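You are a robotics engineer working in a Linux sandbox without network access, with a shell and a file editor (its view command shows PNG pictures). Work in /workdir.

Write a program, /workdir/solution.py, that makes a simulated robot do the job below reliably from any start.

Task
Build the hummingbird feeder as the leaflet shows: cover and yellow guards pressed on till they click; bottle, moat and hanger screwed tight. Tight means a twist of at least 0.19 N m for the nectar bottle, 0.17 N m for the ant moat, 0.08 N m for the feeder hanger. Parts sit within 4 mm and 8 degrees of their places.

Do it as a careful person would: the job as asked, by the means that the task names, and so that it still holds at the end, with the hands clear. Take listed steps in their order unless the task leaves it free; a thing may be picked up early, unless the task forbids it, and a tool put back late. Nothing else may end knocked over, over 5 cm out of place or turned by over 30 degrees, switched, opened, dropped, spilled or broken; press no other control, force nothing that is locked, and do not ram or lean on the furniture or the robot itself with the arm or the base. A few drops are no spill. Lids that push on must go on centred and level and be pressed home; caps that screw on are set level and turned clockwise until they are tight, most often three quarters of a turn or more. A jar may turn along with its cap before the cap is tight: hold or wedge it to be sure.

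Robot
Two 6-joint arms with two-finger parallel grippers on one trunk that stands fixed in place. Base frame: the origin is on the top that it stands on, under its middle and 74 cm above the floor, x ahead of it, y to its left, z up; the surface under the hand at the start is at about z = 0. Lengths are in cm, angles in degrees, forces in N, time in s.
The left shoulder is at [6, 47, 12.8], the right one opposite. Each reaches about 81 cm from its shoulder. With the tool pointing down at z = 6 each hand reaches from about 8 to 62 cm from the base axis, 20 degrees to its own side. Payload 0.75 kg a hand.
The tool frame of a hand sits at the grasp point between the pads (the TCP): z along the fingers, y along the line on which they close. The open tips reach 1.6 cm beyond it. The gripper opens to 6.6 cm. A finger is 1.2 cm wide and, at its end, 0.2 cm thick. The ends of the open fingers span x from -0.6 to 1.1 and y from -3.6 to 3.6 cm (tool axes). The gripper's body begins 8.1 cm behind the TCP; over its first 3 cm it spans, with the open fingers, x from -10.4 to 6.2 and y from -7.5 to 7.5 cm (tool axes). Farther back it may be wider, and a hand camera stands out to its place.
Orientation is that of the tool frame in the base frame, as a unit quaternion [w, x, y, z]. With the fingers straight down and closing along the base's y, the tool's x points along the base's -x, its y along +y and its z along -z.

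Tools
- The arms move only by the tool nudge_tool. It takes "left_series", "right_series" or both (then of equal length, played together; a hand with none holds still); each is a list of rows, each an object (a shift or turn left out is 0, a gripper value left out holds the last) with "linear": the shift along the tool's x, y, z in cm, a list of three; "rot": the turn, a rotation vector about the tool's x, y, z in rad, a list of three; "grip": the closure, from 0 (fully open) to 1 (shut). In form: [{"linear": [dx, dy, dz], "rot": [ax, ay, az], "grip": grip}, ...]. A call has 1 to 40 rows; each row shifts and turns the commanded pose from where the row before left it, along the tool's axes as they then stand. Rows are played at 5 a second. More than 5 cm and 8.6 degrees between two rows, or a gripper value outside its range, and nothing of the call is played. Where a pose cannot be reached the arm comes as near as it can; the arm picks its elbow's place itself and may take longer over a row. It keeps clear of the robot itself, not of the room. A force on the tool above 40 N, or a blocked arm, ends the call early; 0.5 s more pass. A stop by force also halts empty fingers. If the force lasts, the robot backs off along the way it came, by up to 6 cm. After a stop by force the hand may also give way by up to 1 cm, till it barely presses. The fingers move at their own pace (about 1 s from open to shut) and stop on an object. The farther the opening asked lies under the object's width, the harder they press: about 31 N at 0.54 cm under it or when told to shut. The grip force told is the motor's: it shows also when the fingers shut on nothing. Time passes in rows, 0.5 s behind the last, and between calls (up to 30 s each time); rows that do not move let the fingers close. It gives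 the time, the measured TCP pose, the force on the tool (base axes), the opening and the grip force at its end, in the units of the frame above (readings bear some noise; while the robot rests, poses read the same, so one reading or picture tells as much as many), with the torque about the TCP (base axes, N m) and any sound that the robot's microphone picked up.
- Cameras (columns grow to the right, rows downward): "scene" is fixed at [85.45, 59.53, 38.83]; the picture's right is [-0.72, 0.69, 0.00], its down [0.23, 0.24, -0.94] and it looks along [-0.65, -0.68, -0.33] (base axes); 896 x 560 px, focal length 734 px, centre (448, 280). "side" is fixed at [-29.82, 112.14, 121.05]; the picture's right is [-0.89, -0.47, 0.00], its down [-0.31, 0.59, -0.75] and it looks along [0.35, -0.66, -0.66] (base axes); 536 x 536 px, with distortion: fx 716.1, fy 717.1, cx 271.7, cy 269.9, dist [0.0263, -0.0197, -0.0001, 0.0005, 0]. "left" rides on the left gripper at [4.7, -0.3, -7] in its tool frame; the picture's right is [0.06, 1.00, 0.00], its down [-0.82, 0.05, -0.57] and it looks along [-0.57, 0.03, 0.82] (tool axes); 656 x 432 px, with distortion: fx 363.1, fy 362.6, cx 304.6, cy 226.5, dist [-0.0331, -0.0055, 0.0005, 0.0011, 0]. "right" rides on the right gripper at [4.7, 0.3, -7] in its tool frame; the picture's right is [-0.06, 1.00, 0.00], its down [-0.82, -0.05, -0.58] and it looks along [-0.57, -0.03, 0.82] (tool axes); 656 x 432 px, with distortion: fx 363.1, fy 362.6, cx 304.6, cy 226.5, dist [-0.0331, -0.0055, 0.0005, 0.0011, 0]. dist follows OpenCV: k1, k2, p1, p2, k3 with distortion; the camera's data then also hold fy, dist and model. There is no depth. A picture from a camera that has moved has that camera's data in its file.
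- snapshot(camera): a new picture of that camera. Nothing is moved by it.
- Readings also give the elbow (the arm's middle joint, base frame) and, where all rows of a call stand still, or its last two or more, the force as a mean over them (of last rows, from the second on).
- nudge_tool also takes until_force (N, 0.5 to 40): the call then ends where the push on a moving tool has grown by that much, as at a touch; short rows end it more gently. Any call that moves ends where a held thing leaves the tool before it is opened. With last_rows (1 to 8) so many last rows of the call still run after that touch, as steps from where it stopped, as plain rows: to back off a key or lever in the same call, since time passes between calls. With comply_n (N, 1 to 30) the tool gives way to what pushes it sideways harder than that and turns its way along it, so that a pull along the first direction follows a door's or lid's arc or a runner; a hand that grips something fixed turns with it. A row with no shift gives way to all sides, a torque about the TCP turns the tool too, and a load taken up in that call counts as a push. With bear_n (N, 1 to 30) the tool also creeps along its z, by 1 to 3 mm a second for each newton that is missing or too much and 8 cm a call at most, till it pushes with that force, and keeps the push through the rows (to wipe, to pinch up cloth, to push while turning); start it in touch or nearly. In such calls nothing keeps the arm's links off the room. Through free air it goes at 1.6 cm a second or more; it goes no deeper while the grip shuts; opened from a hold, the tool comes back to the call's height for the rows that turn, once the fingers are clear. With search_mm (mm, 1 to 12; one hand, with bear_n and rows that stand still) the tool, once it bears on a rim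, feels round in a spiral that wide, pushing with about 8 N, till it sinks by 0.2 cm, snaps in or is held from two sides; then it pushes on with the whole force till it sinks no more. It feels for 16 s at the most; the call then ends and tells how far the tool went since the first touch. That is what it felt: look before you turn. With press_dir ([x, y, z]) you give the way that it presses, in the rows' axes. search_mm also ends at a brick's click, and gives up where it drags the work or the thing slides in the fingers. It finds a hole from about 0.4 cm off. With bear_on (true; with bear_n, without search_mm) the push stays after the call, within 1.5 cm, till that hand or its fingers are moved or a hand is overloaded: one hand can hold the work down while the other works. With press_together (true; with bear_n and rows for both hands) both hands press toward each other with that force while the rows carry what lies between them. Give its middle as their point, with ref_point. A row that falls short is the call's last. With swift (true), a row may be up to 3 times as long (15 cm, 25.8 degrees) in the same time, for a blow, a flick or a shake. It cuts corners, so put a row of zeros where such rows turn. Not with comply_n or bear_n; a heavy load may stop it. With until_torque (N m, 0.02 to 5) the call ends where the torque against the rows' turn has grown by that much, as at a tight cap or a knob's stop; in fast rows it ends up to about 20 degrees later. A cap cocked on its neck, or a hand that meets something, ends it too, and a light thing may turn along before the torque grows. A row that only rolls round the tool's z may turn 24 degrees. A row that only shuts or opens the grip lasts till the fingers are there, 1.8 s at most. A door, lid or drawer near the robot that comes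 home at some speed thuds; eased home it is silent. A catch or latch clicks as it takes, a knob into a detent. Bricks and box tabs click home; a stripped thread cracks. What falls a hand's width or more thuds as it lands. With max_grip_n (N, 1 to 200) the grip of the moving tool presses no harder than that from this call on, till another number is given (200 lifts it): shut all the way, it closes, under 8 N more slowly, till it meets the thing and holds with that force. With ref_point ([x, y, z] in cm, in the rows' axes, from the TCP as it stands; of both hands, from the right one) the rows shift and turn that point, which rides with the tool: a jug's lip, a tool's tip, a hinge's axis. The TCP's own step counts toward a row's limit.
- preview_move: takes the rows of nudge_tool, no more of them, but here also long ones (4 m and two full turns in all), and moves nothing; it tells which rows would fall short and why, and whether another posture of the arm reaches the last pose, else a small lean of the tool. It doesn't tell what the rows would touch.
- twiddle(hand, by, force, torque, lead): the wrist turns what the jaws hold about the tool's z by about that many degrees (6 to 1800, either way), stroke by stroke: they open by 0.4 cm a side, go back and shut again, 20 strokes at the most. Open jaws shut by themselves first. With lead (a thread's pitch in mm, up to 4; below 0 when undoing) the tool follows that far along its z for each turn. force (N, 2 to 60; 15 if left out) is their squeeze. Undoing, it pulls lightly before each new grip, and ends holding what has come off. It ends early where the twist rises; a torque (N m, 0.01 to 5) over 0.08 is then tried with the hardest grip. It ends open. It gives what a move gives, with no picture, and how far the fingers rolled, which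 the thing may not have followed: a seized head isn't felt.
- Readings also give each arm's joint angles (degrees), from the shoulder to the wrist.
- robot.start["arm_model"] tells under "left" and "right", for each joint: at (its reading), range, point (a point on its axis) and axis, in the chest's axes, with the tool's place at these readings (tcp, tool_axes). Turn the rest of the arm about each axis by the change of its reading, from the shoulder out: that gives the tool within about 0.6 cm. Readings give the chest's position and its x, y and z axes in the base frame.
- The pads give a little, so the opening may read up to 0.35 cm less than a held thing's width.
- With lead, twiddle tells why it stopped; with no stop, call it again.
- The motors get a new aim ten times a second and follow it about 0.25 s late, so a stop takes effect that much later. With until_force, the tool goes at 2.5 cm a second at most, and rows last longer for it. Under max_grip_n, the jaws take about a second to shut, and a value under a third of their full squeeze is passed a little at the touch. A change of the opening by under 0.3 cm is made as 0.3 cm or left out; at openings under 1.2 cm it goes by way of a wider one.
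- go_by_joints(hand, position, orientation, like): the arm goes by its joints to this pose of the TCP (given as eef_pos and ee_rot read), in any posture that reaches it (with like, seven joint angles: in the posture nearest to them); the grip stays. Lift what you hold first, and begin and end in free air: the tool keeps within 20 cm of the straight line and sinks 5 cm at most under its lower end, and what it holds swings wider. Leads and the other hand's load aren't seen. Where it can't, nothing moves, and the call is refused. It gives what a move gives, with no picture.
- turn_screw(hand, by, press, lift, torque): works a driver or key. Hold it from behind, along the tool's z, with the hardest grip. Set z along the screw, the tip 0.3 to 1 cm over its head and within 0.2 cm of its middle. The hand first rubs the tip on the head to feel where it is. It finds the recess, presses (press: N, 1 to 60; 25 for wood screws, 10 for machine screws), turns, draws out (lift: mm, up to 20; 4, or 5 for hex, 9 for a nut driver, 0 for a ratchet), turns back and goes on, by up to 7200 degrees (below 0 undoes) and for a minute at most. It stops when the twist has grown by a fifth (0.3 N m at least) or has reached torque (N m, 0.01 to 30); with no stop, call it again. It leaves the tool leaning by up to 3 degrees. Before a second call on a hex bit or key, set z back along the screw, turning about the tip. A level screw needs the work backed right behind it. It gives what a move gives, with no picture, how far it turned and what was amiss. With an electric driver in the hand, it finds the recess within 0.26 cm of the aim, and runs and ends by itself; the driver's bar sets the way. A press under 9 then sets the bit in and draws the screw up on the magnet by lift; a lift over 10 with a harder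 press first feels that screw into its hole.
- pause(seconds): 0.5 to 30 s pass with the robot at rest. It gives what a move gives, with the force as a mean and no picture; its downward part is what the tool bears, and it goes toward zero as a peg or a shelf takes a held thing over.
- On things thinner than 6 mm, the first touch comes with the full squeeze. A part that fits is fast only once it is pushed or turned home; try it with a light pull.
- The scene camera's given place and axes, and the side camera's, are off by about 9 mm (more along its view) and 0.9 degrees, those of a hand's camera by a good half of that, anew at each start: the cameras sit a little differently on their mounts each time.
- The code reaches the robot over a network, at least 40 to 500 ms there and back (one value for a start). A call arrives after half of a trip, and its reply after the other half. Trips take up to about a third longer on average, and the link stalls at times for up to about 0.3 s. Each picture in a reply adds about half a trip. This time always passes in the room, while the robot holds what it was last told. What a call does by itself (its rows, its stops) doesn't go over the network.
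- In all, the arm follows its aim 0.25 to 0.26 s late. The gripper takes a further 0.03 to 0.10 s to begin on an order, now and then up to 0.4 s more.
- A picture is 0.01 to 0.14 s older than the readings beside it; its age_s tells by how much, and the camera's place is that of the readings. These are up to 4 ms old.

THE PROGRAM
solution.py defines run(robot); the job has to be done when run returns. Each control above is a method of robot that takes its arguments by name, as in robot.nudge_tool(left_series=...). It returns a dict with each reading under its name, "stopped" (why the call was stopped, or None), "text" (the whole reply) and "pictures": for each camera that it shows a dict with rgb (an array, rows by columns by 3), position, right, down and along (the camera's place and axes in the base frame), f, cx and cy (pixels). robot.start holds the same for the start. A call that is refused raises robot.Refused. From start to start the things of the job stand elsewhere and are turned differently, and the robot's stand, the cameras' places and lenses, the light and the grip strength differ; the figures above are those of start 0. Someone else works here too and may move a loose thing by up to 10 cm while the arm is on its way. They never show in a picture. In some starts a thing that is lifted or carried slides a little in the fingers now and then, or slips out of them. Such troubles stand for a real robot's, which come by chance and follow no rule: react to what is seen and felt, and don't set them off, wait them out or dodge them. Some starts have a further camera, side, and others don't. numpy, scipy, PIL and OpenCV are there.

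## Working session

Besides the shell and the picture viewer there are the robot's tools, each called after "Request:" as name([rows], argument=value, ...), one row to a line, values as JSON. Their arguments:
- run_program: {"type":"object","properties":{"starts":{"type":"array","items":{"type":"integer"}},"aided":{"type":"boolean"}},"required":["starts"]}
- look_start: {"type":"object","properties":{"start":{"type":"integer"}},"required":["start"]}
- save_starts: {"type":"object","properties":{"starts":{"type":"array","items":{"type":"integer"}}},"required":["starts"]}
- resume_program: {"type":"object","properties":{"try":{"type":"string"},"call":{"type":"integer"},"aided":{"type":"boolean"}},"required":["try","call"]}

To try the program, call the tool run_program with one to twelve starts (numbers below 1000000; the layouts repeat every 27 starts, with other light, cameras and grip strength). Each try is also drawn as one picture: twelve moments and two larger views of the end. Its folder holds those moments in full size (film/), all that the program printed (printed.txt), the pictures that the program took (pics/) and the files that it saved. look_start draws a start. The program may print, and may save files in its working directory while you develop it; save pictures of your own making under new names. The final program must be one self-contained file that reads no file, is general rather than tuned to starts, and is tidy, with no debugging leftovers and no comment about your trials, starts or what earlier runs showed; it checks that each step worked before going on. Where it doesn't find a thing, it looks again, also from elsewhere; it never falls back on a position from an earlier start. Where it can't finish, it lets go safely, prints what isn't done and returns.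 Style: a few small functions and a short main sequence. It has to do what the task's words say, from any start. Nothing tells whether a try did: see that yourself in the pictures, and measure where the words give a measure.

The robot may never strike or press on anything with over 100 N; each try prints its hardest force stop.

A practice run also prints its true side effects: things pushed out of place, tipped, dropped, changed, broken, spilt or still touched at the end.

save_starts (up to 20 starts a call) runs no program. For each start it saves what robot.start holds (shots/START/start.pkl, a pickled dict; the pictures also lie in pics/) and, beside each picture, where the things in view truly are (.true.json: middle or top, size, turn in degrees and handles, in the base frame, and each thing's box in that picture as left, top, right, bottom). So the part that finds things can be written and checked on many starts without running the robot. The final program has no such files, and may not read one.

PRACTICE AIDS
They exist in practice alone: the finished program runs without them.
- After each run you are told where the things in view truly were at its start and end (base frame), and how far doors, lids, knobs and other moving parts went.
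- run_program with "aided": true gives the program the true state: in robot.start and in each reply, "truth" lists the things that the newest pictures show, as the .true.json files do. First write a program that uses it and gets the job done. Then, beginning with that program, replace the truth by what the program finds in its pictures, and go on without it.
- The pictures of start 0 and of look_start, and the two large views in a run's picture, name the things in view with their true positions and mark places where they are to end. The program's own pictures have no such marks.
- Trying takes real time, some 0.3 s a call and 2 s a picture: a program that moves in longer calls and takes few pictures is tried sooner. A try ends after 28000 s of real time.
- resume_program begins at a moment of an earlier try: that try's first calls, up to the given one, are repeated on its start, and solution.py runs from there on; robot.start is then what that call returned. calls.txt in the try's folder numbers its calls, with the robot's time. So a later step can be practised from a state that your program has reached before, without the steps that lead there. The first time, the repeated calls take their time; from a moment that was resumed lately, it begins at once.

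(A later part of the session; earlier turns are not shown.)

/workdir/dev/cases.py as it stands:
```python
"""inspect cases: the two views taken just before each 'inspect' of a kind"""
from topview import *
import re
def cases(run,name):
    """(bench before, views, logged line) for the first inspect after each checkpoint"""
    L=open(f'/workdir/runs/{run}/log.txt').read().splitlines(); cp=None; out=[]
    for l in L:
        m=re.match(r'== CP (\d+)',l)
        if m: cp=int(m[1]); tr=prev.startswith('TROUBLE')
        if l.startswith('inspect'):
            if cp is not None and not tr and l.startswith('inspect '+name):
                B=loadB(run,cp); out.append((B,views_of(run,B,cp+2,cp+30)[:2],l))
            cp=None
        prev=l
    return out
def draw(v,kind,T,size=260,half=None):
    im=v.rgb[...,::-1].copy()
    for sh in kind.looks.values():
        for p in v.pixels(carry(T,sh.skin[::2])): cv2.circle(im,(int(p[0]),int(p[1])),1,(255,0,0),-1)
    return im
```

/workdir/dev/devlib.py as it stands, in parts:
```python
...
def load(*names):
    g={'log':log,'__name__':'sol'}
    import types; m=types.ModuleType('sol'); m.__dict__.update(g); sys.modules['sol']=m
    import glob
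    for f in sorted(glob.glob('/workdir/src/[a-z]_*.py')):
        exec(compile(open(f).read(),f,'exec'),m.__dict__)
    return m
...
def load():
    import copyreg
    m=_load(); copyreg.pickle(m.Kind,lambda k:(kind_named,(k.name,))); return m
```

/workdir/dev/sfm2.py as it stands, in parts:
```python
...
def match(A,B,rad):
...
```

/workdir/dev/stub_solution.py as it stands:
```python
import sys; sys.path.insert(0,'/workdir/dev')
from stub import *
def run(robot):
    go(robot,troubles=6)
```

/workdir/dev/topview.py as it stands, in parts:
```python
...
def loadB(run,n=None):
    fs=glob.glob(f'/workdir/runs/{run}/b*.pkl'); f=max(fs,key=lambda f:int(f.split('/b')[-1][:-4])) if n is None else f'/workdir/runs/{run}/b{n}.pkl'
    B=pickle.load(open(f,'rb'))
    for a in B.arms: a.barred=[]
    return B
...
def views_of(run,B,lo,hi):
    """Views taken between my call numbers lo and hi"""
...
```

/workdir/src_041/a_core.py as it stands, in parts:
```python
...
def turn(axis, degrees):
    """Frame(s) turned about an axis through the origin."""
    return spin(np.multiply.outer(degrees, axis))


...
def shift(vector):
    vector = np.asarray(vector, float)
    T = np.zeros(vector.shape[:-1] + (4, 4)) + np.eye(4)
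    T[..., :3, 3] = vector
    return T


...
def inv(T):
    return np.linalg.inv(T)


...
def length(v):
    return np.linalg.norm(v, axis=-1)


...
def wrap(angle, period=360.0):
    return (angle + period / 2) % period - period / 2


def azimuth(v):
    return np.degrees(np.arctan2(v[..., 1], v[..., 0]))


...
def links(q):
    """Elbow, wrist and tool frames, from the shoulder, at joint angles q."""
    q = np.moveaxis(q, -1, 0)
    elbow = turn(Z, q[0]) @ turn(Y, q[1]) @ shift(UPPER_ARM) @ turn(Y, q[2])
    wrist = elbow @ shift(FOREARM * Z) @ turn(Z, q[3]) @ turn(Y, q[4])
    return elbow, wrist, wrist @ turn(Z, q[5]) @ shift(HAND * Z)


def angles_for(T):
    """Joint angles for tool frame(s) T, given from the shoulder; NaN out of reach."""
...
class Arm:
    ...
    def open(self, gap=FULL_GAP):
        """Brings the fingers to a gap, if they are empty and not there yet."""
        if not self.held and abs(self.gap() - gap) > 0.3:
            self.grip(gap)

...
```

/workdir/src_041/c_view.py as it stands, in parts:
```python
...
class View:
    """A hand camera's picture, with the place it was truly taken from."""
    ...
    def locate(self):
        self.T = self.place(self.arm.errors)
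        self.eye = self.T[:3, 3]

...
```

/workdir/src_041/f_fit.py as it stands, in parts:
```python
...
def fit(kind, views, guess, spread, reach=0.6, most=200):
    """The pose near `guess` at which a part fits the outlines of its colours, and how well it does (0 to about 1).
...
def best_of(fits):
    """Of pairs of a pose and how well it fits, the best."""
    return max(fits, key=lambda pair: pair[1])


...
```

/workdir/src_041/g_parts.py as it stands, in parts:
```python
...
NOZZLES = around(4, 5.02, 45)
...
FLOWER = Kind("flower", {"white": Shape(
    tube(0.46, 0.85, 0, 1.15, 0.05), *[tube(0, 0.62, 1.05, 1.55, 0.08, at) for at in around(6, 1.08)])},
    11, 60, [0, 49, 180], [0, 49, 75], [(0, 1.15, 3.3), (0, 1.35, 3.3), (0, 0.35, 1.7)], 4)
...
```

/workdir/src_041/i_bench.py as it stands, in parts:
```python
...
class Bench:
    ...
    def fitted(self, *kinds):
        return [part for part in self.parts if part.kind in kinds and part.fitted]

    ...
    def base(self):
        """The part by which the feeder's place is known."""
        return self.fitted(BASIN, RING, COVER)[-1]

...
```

```bash
cd /workdir; cmp solution.py built_041.py && echo same; head -c 600 runs/041_start131/calls.txt; echo; for r in runs/041_*; do echo "$r: $(grep -io 'heard[^|;]*' $r/calls.txt | sed 's/[0-9.]\+/N/g' | sort | uniq -c | tr '\n' ' ' | cut -c1-200) // $(cat $r/printed.txt | tr '\n' ' ')"; done
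```

```text
same
1 2.0 s go_by_joints
2 4.0 s go_by_joints
3 5.4 s pause
4 5.8 s snapshot
5 7.6 s go_by_joints
6 9.1 s pause
7 9.5 s snapshot
8 11.2 s go_by_joints
9 12.6 s pause
10 13.1 s snapshot
11 14.7 s go_by_joints
12 16.1 s pause
13 16.5 s snapshot
14 19.1 s go_by_joints
15 20.5 s pause
16 20.9 s snapshot
17 22.9 s go_by_joints
18 24.2 s pause
19 24.6 s snapshot
20 26.3 s go_by_joints
21 27.8 s pause
22 28.1 s snapshot
23 30.5 s go_by_joints
24 31.9 s pause
25 32.2 s snapshot
26 34.4 s go_by_joints
27 35.9 s pause
28 36.3 s snapshot
29 38.2 s go_by_joints
30 39.6 s pause
31 40.0 s snapshot
32 44.8 s go_
runs/041_start130:  // The feeder is built. 
runs/041_start131:  // Trouble: the nectar bottle is not where it was. The feeder is built. 
runs/041_start132:  // The feeder is built. 
runs/041_start133:  // Trouble: the flower does not go on. The feeder is built. 
runs/041_start134:  // The feeder is built. 
runs/041_start135:  // Trouble: the nectar bottle is not where it was. The feeder is built. 
runs/041_start136:  // The feeder is built. 
runs/041_start137:  // The feeder is built. 
runs/041_start138:  // Trouble: the bee guard is not where it was. The feeder is built. 
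runs/041_start139:  // The feeder is built. 
runs/041_start140:  // The feeder is built. 
runs/041_start141:  // The feeder is built. 
```

View /workdir/runs/041_start131/film.png

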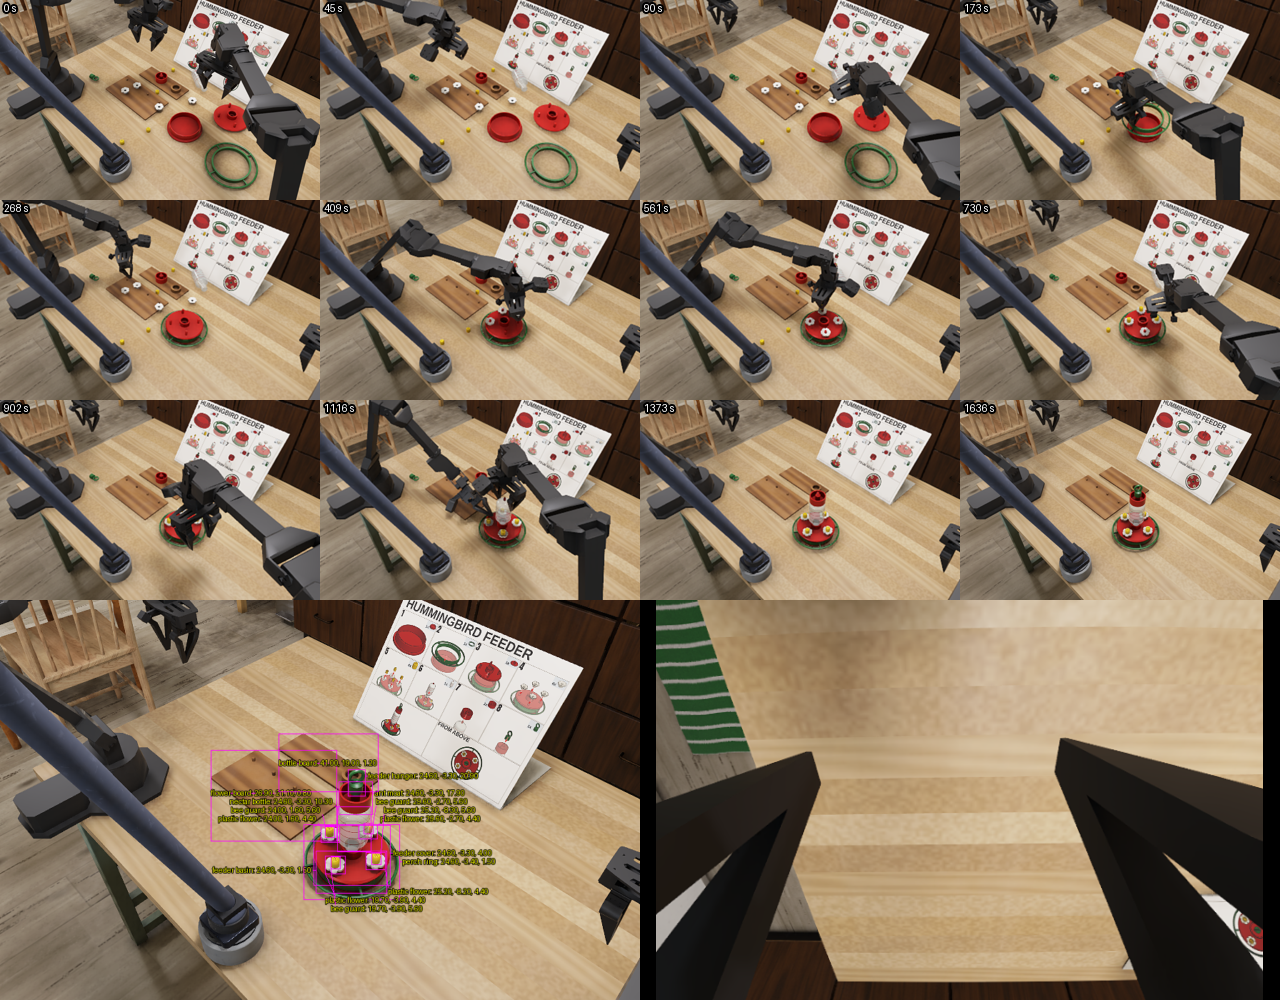

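```bash
cd /workdir; cat > /tmp/tr.py <<'E'
import sys,glob,json,cv2,numpy as np
def snaps(run):
    calls=[l.split() for l in open(f'runs/{run}/calls.txt') if l.split()[0].isdigit()]
    pics=[f for f in sorted(glob.glob(f'runs/{run}/pics/*.png'),key=lambda f:int(f.split('/')[-1].split('_')[0])) if not f.split('/')[-1].startswith('000_')]
    s=[(int(c[0]),float(c[1])) for c in calls if c[3]=='snapshot']
    return calls,[(n,t,f) for (n,t),f in zip(s,pics)]
def surveys(run):
    calls,S=snaps(run); out=[]; k=0; i0=0
    for i,c in enumerate(calls):
        if c[3]=='nudge_tool':
            if k>=10 and i0>5: out.append(int(calls[i0][0]))
            k=0; i0=i
        k+=c[3]=='snapshot'
    return out
def sheet(items,cols=4,w=380):
    ims=[]
    for n,t,f in items:
        im=cv2.resize(cv2.imread(f),(w,w*432//656),interpolation=cv2.INTER_AREA); cv2.putText(im,f"{f.split('/')[1][-3:]} #{n} {t:.0f}s",(4,16),0,.5,(255,255,0),2); ims.append(im)
    while len(ims)%cols: ims.append(ims[0]*0)
    cv2.imwrite('view/m.png',np.vstack([np.hstack(ims[i:i+cols]) for i in range(0,len(ims),cols)]))
if __name__=='__main__':
    items=[]
    for s in (131,135,138,133):
        run=f'041_start{s}'; sv=surveys(run); print(run,sv); _,S=snaps(run)
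        items+=[x for x in S if x[0]<=sv[0]][-4:] if sv else []
    sheet(items)
E
python3 /tmp/tr.py
```

```text
041_start131 [335, 547]
041_start135 [505]
041_start138 [450]
041_start133 [469]
```

View /workdir/view/m.png

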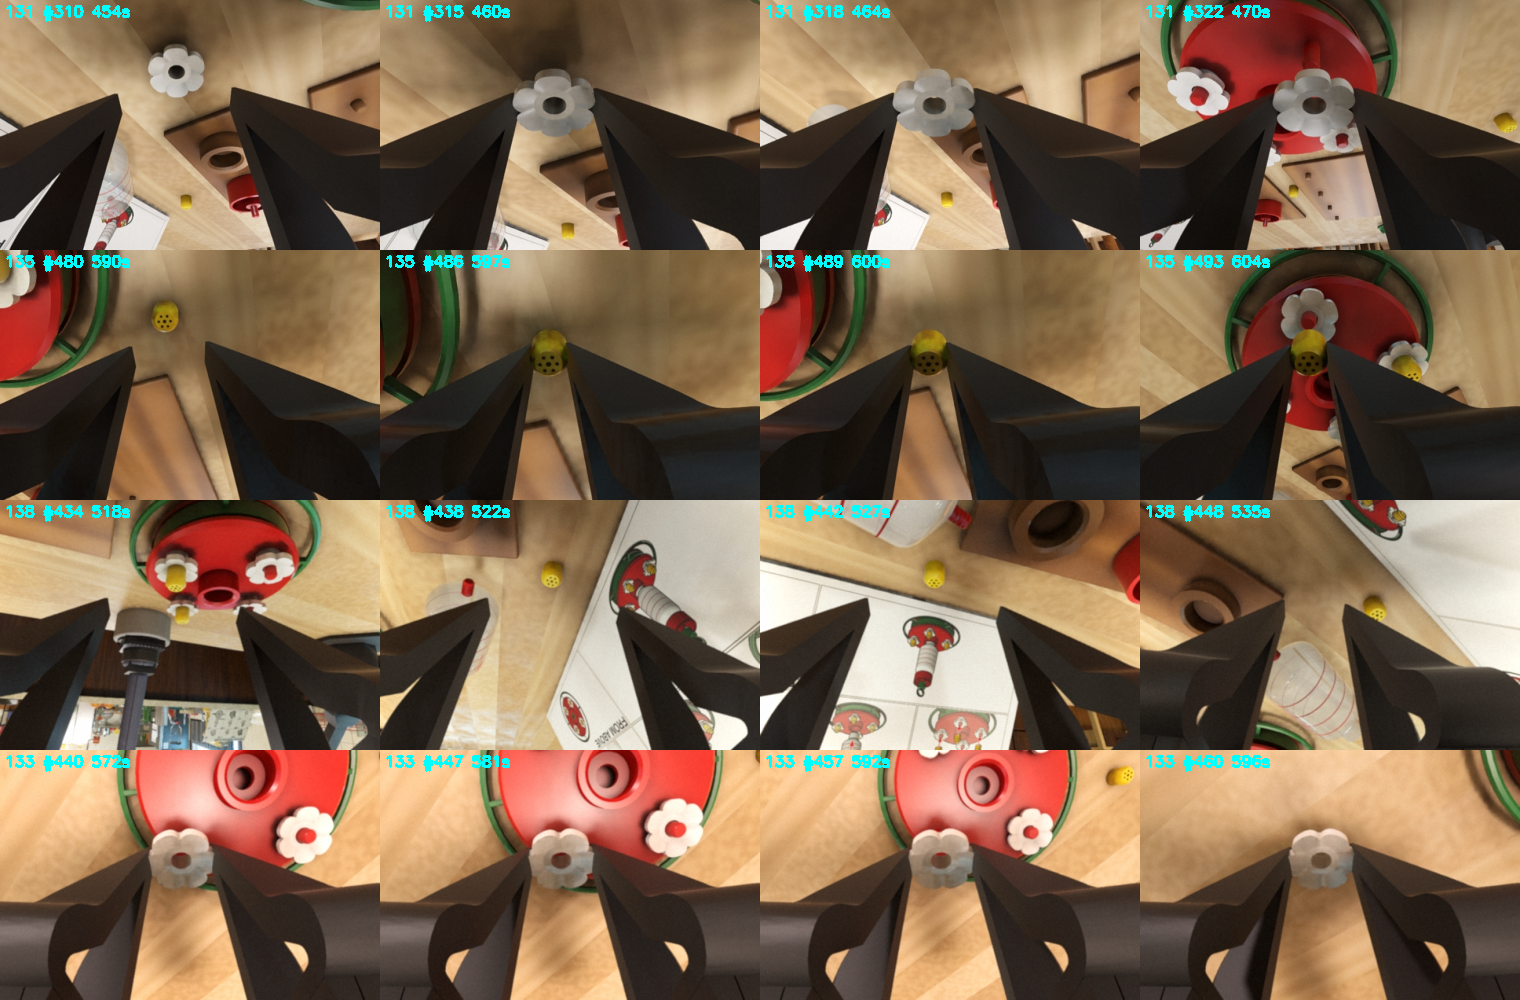

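```bash
cd /workdir; python3 - <<'E'
import sys; sys.path.insert(0,'/tmp')
from tr import *
items=[]
for s,n in ((131,335),(131,547),(135,505)):
    _,S=snaps(f'041_start{s}'); L=[x for x in S if x[0]>n]; items+=L[2:8]
sheet(items,6,262)
E
```

```text
(no output)
```

View /workdir/view/m.png

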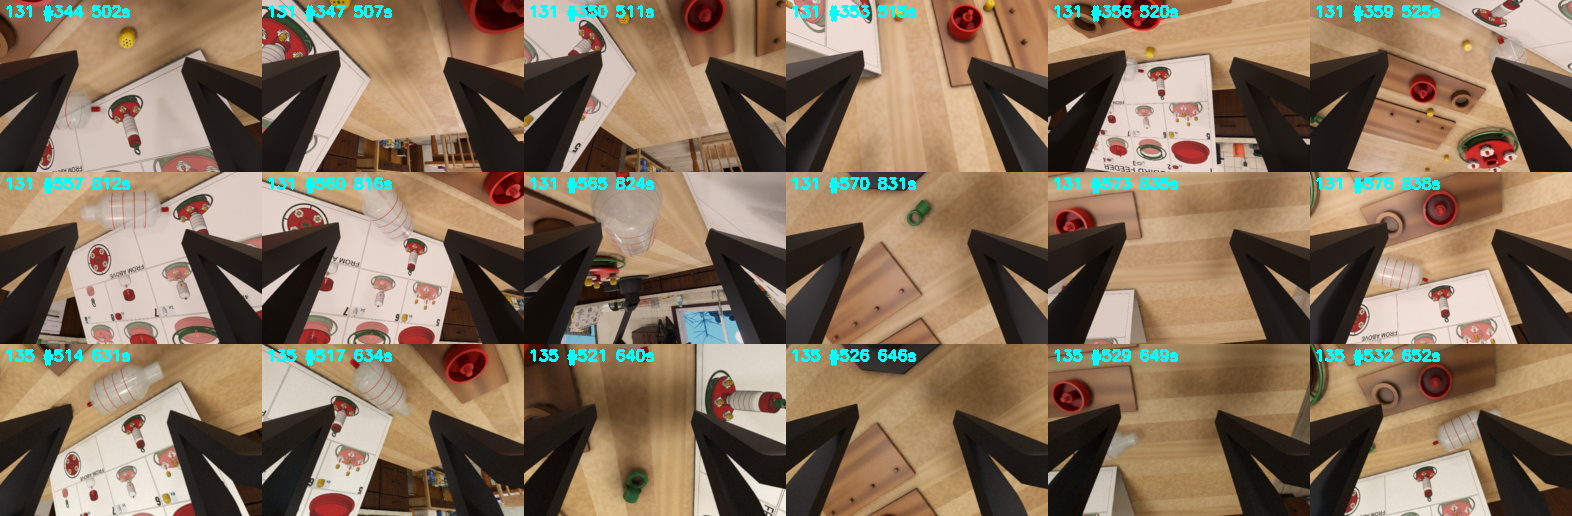

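```bash
cd /workdir; cp dev/stub_solution.py solution.py
```

```text
(no output)
```

Request:
run_program(starts=[133,131], aided=true)

```text
start 133: the program ran to its end; ended at 1362 s after 909 calls; force stops 0; side effects: none; picture: runs/042_start133/film.png
truly, at the start (base frame, cm): feeder basin middle [29.5, -8.5, 1.5], turned -90.0 degrees; perch ring middle [32.0, -28.3, 0.8], turned -80.0 degrees; plastic flower middle [18.8, -12.4, 0.8], turned 88.0 degrees; plastic flower middle [30.5, 19.3, 1.5], turned -90.0 degrees; plastic flower middle [11.8, 14.1, 0.8], turned 151.0 degrees; plastic flower middle [17.2, 16.1, 0.8], turned 90.0 degrees; feeder cover middle [44.5, -19.0, 1.6], turned -90.0 degrees; bee guard middle [13.3, 33.1, 0.8], turned -6.0 degrees; bee guard middle [52.8, 22.9, 0.8], turned -31.0 degrees; bee guard middle [34.5, 9.1, 0.8], turned 57.0 degrees; bee guard middle [35.1, 1.1, 0.8], turned -97.0 degrees; nectar bottle middle [52.3, 8.9, 2.7], turned 39.0 degrees; ant moat middle [41.5, 16.7, 2.7], turned -90.0 degrees; feeder hanger middle [48.4, -3.9, 1.1], turned -151.0 degrees; flower board middle [27.0, 16.0, 0.8], turned -90.0 degrees; bottle board middle [41.5, 15.5, 1.2], turned -90.0 degrees
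truly, at the end (base frame, cm): feeder basin middle [27.9, -7.2, 1.5], turned -102.0 degrees; perch ring middle [27.8, -7.4, 1.5], turned -59.0 degrees; plastic flower middle [26.7, -12.1, 4.4], turned 122.0 degrees; plastic flower middle [29.1, -2.4, 4.4], turned -132.0 degrees; plastic flower middle [23.0, -6.1, 4.4], turned 120.0 degrees; plastic flower middle [32.8, -8.4, 4.4], turned 46.0 degrees; feeder cover middle [27.9, -7.2, 4.0], turned -58.0 degrees; bee guard middle [23.0, -6.1, 5.6], turned -150.0 degrees; bee guard middle [29.0, -2.4, 5.6], turned -84.0 degrees; bee guard middle [32.7, -8.4, 5.6], turned 161.0 degrees; bee guard middle [26.7, -12.1, 5.6], turned -100.0 degrees; nectar bottle middle [27.9, -7.2, 10.3], turned -1.0 degrees; ant moat middle [27.9, -7.2, 17.9], turned -120.0 degrees; feeder hanger middle [27.9, -7.2, 20.9], turned -50.0 degrees; flower board middle [26.9, 16.1, 0.8], turned -90.0 degrees; bottle board middle [41.5, 15.5, 1.2], turned -90.0 degrees
The feeder is built.

start 131: the program ran to its end; ended at 1456 s after 892 calls; force stops 0; side effects: none; picture: runs/042_start131/film.png
truly, at the start (base frame, cm): feeder basin middle [28.2, -4.6, 1.5], turned -91.0 degrees; perch ring middle [27.2, -25.5, 0.8], turned -109.0 degrees; plastic flower middle [24.9, 25.4, 1.5], turned 81.0 degrees; plastic flower middle [30.5, 24.3, 1.5], turned -90.0 degrees; plastic flower middle [40.6, 2.2, 0.8], turned -27.0 degrees; plastic flower middle [28.2, 8.7, 1.5], turned -22.0 degrees; feeder cover middle [44.5, -14.0, 1.6], turned -90.0 degrees; bee guard middle [34.5, 16.1, 0.8], turned -110.0 degrees; bee guard middle [7.7, 6.6, 0.8], turned -76.0 degrees; bee guard middle [18.0, 4.0, 0.8], turned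 -122.0 degrees; bee guard middle [50.0, 21.5, 0.8], turned 31.0 degrees; nectar bottle middle [51.5, 7.3, 2.7], turned -34.0 degrees; ant moat middle [41.0, 20.2, 2.7], turned -90.0 degrees; feeder hanger middle [21.1, 42.0, 1.1], turned 9.0 degrees; flower board middle [27.0, 21.0, 0.8], turned -90.0 degrees; bottle board middle [41.0, 19.0, 1.2], turned -90.0 degrees
truly, at the end (base frame, cm): feeder basin middle [26.5, -4.5, 1.5], turned -95.0 degrees; perch ring middle [26.5, -4.6, 1.5], turned -87.0 degrees; plastic flower middle [22.8, -1.1, 4.4], turned 64.0 degrees; plastic flower middle [29.9, -0.9, 4.4], turned -118.0 degrees; plastic flower middle [23.1, -8.2, 4.4], turned -29.0 degrees; plastic flower middle [30.1, -7.9, 4.4], turned -73.0 degrees; feeder cover middle [26.5, -4.5, 4.0], turned -88.0 degrees; bee guard middle [30.2, -7.9, 5.6], turned -137.0 degrees; bee guard middle [22.8, -1.1, 5.6], turned -104.0 degrees; bee guard middle [23.1, -8.2, 5.6], turned -134.0 degrees; bee guard middle [29.9, -0.8, 5.6], turned -2.0 degrees; nectar bottle middle [26.5, -4.5, 10.3], turned -12.0 degrees; ant moat middle [26.5, -4.5, 17.9], turned 172.0 degrees; feeder hanger middle [26.5, -4.5, 20.9], turned -13.0 degrees; flower board middle [27.0, 21.0, 0.8], turned -90.0 degrees; bottle board middle [41.0, 19.0, 1.2], turned -90.0 degrees
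The feeder is built.
```

```bash
cd /workdir; cp built_041.py solution.py; grep -n TROUBLE runs/042*/log.txt
```

```text
(no output)
```

```bash
cd /workdir; cmp solution.py built_041.py && echo "solution.py is the 041 build"; cmp solution.py runs/041_start141/solution.py && echo "and is what batch 041 ran"; python3 - <<'E'
import sys; sys.path.insert(0,'/tmp')
from tr import *
_,S=snaps('041_start133'); L=[x for x in S if 300<x[0]<450]; print([x[0] for x in L])
sheet(L[-18:],6,262)
E
```

```text
solution.py is the 041 build
and is what batch 041 ran
[304, 307, 311, 326, 330, 334, 337, 342, 347, 350, 354, 359, 368, 376, 384, 392, 400, 410, 418, 426, 434, 440, 447]
```

View /workdir/view/m.png

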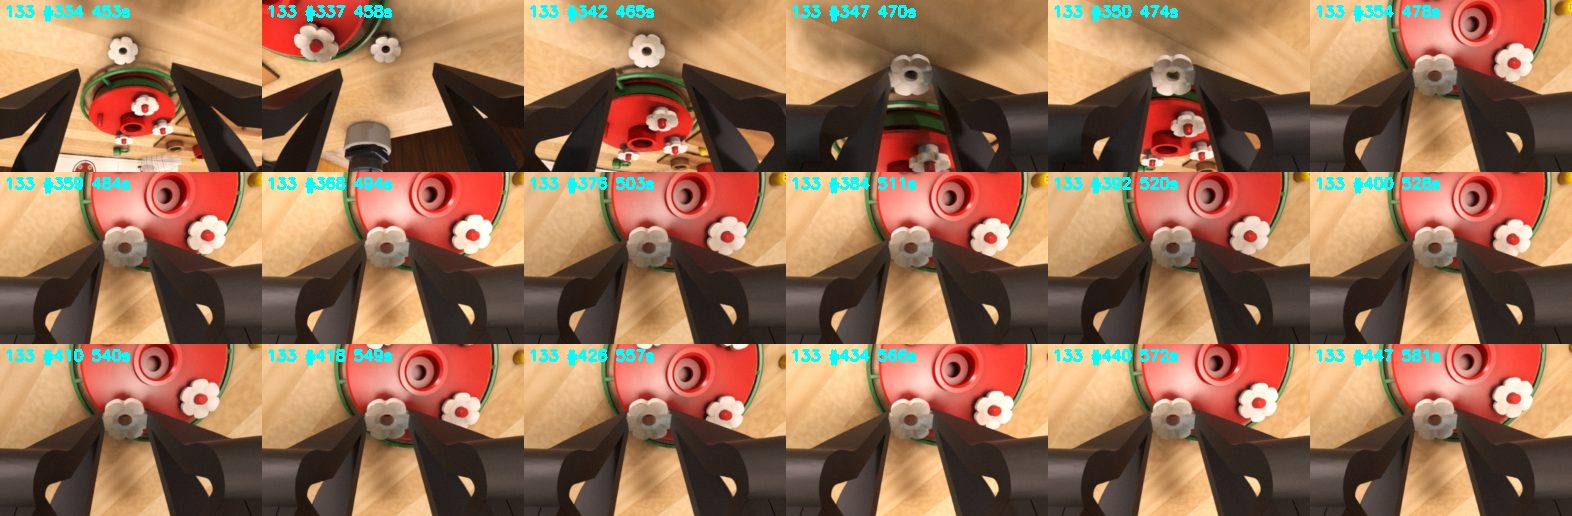

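```bash
cd /workdir; cat > /tmp/r1.py <<'E'
import sys; sys.path.insert(0,'/workdir/dev'); sys.path.insert(0,'/tmp')
from cases import *
from tr import snaps
import json,copy
S.true=lambda *a:''; S.log=lambda *a,**k: None
run='042_start133'
cps=sorted(int(f.split('/b')[-1][:-4]) for f in glob.glob(f'runs/{run}/b*.pkl'))
B=next(b for b in (loadB(run,n) for n in cps) if len(b.fitted(FLOWER))==3)
ref={v.arm.name:v for v in views_of(run,B,0,80)}
mount={k:inv(v.arm.shoulder@links(v.q)[2])@v.told for k,v in ref.items()}
def view(f,gap):
    name=f.split('_')[-1][:-4]; arm=[a for a in B.arms if a.name==name][0]
    p=json.load(open(f[:-3]+'json')); p['rgb']=cv2.imread(f)[...,::-1].copy()
    told=shift(p['position']); told[:3,:3]=Rotation.from_matrix(np.c_[p['right'],p['down'],p['along']]).as_matrix()
    q=angles_for(inv(arm.shoulder)@told@inv(mount[name]))
    arm.reading={**arm.reading,name+'_joint angles':np.insert(q*arm.signs,2,0).tolist(),name+'_finger_gap':gap}
    return View(p,arm)
_,Sn=snaps('041_start133'); F={n:f for n,t,f in Sn}
if __name__=='__main__':
    B.locate([view(F[n],6.6) for n in (326,330)],1.5,45); T0=B.base().T.copy(); print('two views',T0[:2,3],azimuth(T0[:3,0]))
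    fl=[inv(T0)@p.T for p in B.fitted(FLOWER)]
    for n in (354,359,368,376,384,392,400,410,418,426,434,440,447):
        v=view(F[n],3.27)
        try: B.locate([v])
        except Trouble as e: print(e)
        T=B.base().T
        fits=[fit(FLOWER,[v],T@nz@shift(3.6*Z)@turn(Z,a),(.5,.5,.03,.001,.001,30),0.6) for nz in NOZZLES for a in (0,20,40)]
        Tf,q=best_of(fits)
        print(n,'shift',(T-T0)[:2,3],'turn %.1f'%wrap(azimuth(T[:3,0])-azimuth(T0[:3,0])),' flower q %.2f says turn off by %.1f r %.2f'%(q,wrap(azimuth((inv(T)@Tf)[:3,3])-45,90),length((inv(T)@Tf)[:2,3])))
E
python3 /tmp/r1.py
```

```text
two views [29.14 -7.94] 46.867764163827374
354 shift [ 0.01 -0.02] turn 0.5  flower q 0.28 says turn off by -0.2 r 4.85
359 shift [0.01 0.05] turn -0.2  flower q 0.28 says turn off by -1.1 r 5.08
368 shift [0.04 0.06] turn -1.0  flower q 0.31 says turn off by -2.6 r 4.85
376 shift [-0.04  0.07] turn -1.5  flower q 0.31 says turn off by 2.3 r 4.98
384 shift [-0.09  0.14] turn -3.0  flower q 0.31 says turn off by -0.3 r 5.14
392 shift [-0.11 -0.06] turn -3.0  flower q 0.28 says turn off by 2.4 r 5.02
400 shift [-0.26 -0.16] turn -4.5  flower q 0.40 says turn off by 1.1 r 4.98
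410 shift [-0.92 -0.6 ] turn -0.2  flower q 0.30 says turn off by 3.9 r 4.95
418 shift [-0.98 -0.67] turn 1.3  flower q 0.94 says turn off by 2.8 r 4.82
426 shift [-1.07 -0.85] turn 0.0  flower q 1.33 says turn off by -3.0 r 4.37
434 shift [-1.11 -0.93] turn -1.7  flower q 0.35 says turn off by -1.1 r 5.28
440 shift [-1.11 -0.92] turn -1.7  flower q 0.38 says turn off by -0.6 r 5.01
447 shift [-1.52 -1.26] turn 2.5  flower q 0.30 says turn off by 2.1 r 5.06
```

```bash
cd /workdir; sed -n 350,378p runs/041_start133/calls.txt | tr '\n' ';'; cat > solution.py <<'E'
def run(robot):
    for k in ("left", "right"):
        print(k, robot.start[k + "_eef_pos"], robot.start[k + "_ee_rot"], robot.start[k + "_ft_force"], robot.start[k + "_finger_gap"], robot.start[k + "_joint angles"])
    print(robot.start["text"][:300])
    for cam in ("scene", "right", "left"):
        r = robot.snapshot(camera=cam)
        if cam == "scene":
            for t in r.get("truth", []):
                if "flower" in t["name"] or "cover" in t["name"]:
                    print(t["name"], t["centre"], t["tilt"], t["yaw"])
E
```

```text
350 473.6 s snapshot;351 475.3 s go_by_joints;352 476.6 s go_by_joints;353 477.9 s pause;354 478.2 s snapshot;355 479.7 s nudge_tool;356 481.1 s nudge_tool;357 482.1 s nudge_tool;358 483.5 s pause;359 483.8 s snapshot;360 485.2 s nudge_tool;361 486.3 s nudge_tool;362 487.3 s nudge_tool;363 488.3 s nudge_tool;364 489.7 s nudge_tool;365 491.5 s nudge_tool;366 492.5 s nudge_tool;367 493.8 s pause;368 494.1 s snapshot;369 495.6 s nudge_tool;370 496.6 s nudge_tool;371 497.6 s nudge_tool;372 498.6 s nudge_tool;373 500.1 s nudge_tool;374 501.1 s nudge_tool;375 502.4 s pause;376 502.7 s snapshot;377 504.1 s nudge_tool;378 505.1 s nudge_tool;
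```

Request:
resume_program(try="041_start133", call=356, aided=true)

```text
start 133: the program ran to its end; ended at 483 s after 3 calls; force stops 0; side effects: feeder flower0 is still touched; picture: runs/043_start133/film.png
truly, at the start (base frame, cm): feeder basin middle [29.5, -8.5, 1.5], turned -90.0 degrees; perch ring middle [32.0, -28.3, 0.8], turned -80.0 degrees; plastic flower middle [18.8, -12.4, 0.8], turned 88.0 degrees; plastic flower middle [30.5, 19.3, 1.5], turned -90.0 degrees; plastic flower middle [11.8, 14.1, 0.8], turned 151.0 degrees; plastic flower middle [17.2, 16.1, 0.8], turned 90.0 degrees; feeder cover middle [44.5, -19.0, 1.6], turned -90.0 degrees; bee guard middle [13.3, 33.1, 0.8], turned -6.0 degrees; bee guard middle [52.8, 22.9, 0.8], turned -31.0 degrees; bee guard middle [34.5, 9.1, 0.8], turned 57.0 degrees; bee guard middle [35.1, 1.1, 0.8], turned -97.0 degrees; nectar bottle middle [52.3, 8.9, 2.7], turned 39.0 degrees; ant moat middle [41.5, 16.7, 2.7], turned -90.0 degrees; feeder hanger middle [48.4, -3.9, 1.1], turned -151.0 degrees; flower board middle [27.0, 16.0, 0.8], turned -90.0 degrees; bottle board middle [41.5, 15.5, 1.2], turned -90.0 degrees
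truly, at the end (base frame, cm): feeder basin middle [28.8, -7.8, 1.5], turned -87.0 degrees; perch ring middle [28.8, -7.7, 1.4], turned -43.0 degrees; plastic flower middle [28.8, -12.7, 6.7], turned 19.0 degrees; plastic flower middle [28.6, -2.8, 4.4], turned -119.0 degrees; plastic flower middle [23.8, -8.0, 4.4], turned 136.0 degrees; plastic flower middle [33.8, -7.7, 4.4], turned 47.0 degrees; feeder cover middle [28.8, -7.9, 4.0], turned -43.0 degrees; bee guard middle [13.3, 33.1, 0.8], turned -6.0 degrees; bee guard middle [52.8, 22.9, 0.8], turned -31.0 degrees; bee guard middle [34.5, 9.1, 0.8], turned 57.0 degrees; bee guard middle [35.1, 1.1, 0.8], turned -97.0 degrees; nectar bottle middle [52.3, 8.9, 2.7], turned 39.0 degrees; ant moat middle [41.5, 16.7, 2.7], turned -90.0 degrees; feeder hanger middle [48.4, -3.9, 1.1], turned -151.0 degrees; flower board middle [26.9, 16.1, 0.8], turned -90.0 degrees; bottle board middle [41.5, 15.5, 1.2], turned -90.0 degrees
left [24.09, 46.36, 23.9] [0.003, 0.016, 1.0, 0.022] [-0.3, 0.0, -1.4] 6.57 [4.8, -34.0, 0.0, 118.5, -2.6, 95.4, 2.7]
right [29.4, -13.77, 8.17] [-0.131, 0.365, 0.921, 0.036] [0.8, -2.4, 12.6] 2.82 [47.3, 15.3, 0.0, 99.9, 16.9, 67.4, 83.5]
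time_s: 481.1
left_eef_pos: [24.09, 46.36, 23.9]
left_ee_rot: [0.003, 0.016, 1.0, 0.022]
left_ft_force: [-0.3, 0.0, -1.4]
left_moment: [-0.01, 0.02, 0.02]
left_finger_gap: 6.57
left_gripper_force: 0.0
left_joint angles: [4.8, -34.0, 0.0, 118.5, -2.6, 95.4, 2.7]
left_elbow: [-5.81, 48.0, 41.01]
right
plastic flower [28.7, -12.8, 6.7] 24 19.0
plastic flower [28.6, -2.8, 4.4] 0 -119.0
plastic flower [23.8, -8.0, 4.4] 0 136.0
plastic flower [33.8, -7.7, 4.4] 0 47.0
feeder cover [28.8, -7.9, 4.0] 0 -43.0
flower board [26.9, 16.1, 0.8] 0 -90.0
```

```bash
cd /workdir; cp solution.py /tmp/probe_solution.py; cp built_041.py solution.py; ls -d runs/043*; cat runs/043*/printed.txt; ls runs/043*/pics | tail -8
```

```text
runs/043_start133
left [24.09, 46.36, 23.9] [0.003, 0.016, 1.0, 0.022] [-0.3, 0.0, -1.4] 6.57 [4.8, -34.0, 0.0, 118.5, -2.6, 95.4, 2.7]
right [29.4, -13.77, 8.17] [-0.131, 0.365, 0.921, 0.036] [0.8, -2.4, 12.6] 2.82 [47.3, 15.3, 0.0, 99.9, 16.9, 67.4, 83.5]
time_s: 481.1
left_eef_pos: [24.09, 46.36, 23.9]
left_ee_rot: [0.003, 0.016, 1.0, 0.022]
left_ft_force: [-0.3, 0.0, -1.4]
left_moment: [-0.01, 0.02, 0.02]
left_finger_gap: 6.57
left_gripper_force: 0.0
left_joint angles: [4.8, -34.0, 0.0, 118.5, -2.6, 95.4, 2.7]
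left_elbow: [-5.81, 48.0, 41.01]
right
plastic flower [28.7, -12.8, 6.7] 24 19.0
plastic flower [28.6, -2.8, 4.4] 0 -119.0
plastic flower [23.8, -8.0, 4.4] 0 136.0
plastic flower [33.8, -7.7, 4.4] 0 47.0
feeder cover [28.8, -7.9, 4.0] 0 -43.0
flower board [26.9, 16.1, 0.8] 0 -90.0
400_scene.json
400_scene.png
401_right.json
401_right.png
402_left.json
402_left.png
```

```bash
cd /workdir; python3 - <<'E'
import glob,re,collections
tries=collections.defaultdict(collections.Counter); tilts=collections.defaultdict(list)
for f in glob.glob('runs/035*/log.txt')+glob.glob('runs/039*/log.txt')+glob.glob('runs/04[02]*/log.txt'):
    kind=None;n=0;last=None
    for l in open(f):
        m=re.match(r'plan (.*?) \[',l)
        if m: kind=m[1];n=0
        m=re.match(r'  hold .* t(\d+) y',l)
        if m: last=int(m[1])
        if l.startswith('  goal'):
            n+=1
            if n==1 and last is not None: tilts[kind].append(last)
        if l.startswith('  left at') and n: tries[kind][n]+=1; n=0
for k in tries: print(k,dict(sorted(tries[k].items())),' tilts over the seat >8:',sorted(t for t in tilts[k] if t>8),'of',len(tilts[k]))
E
```

```text
perch ring {1: 31}  tilts over the seat >8: [] of 31
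cover {1: 25, 2: 1}  tilts over the seat >8: [] of 26
flower {1: 100, 2: 2, 3: 2}  tilts over the seat >8: [25] of 104
bee guard {1: 98, 2: 1, 3: 2, 5: 1, 6: 2}  tilts over the seat >8: [] of 104
nectar bottle {1: 25, 2: 1}  tilts over the seat >8: [] of 26
ant moat {1: 26}  tilts over the seat >8: [] of 26
hanger {1: 25, 6: 1}  tilts over the seat >8: [10] of 26
```

```bash
cd /workdir; cmp solution.py built_041.py && echo "solution.py is the 041 build"
```

```text
solution.py is the 041 build
```

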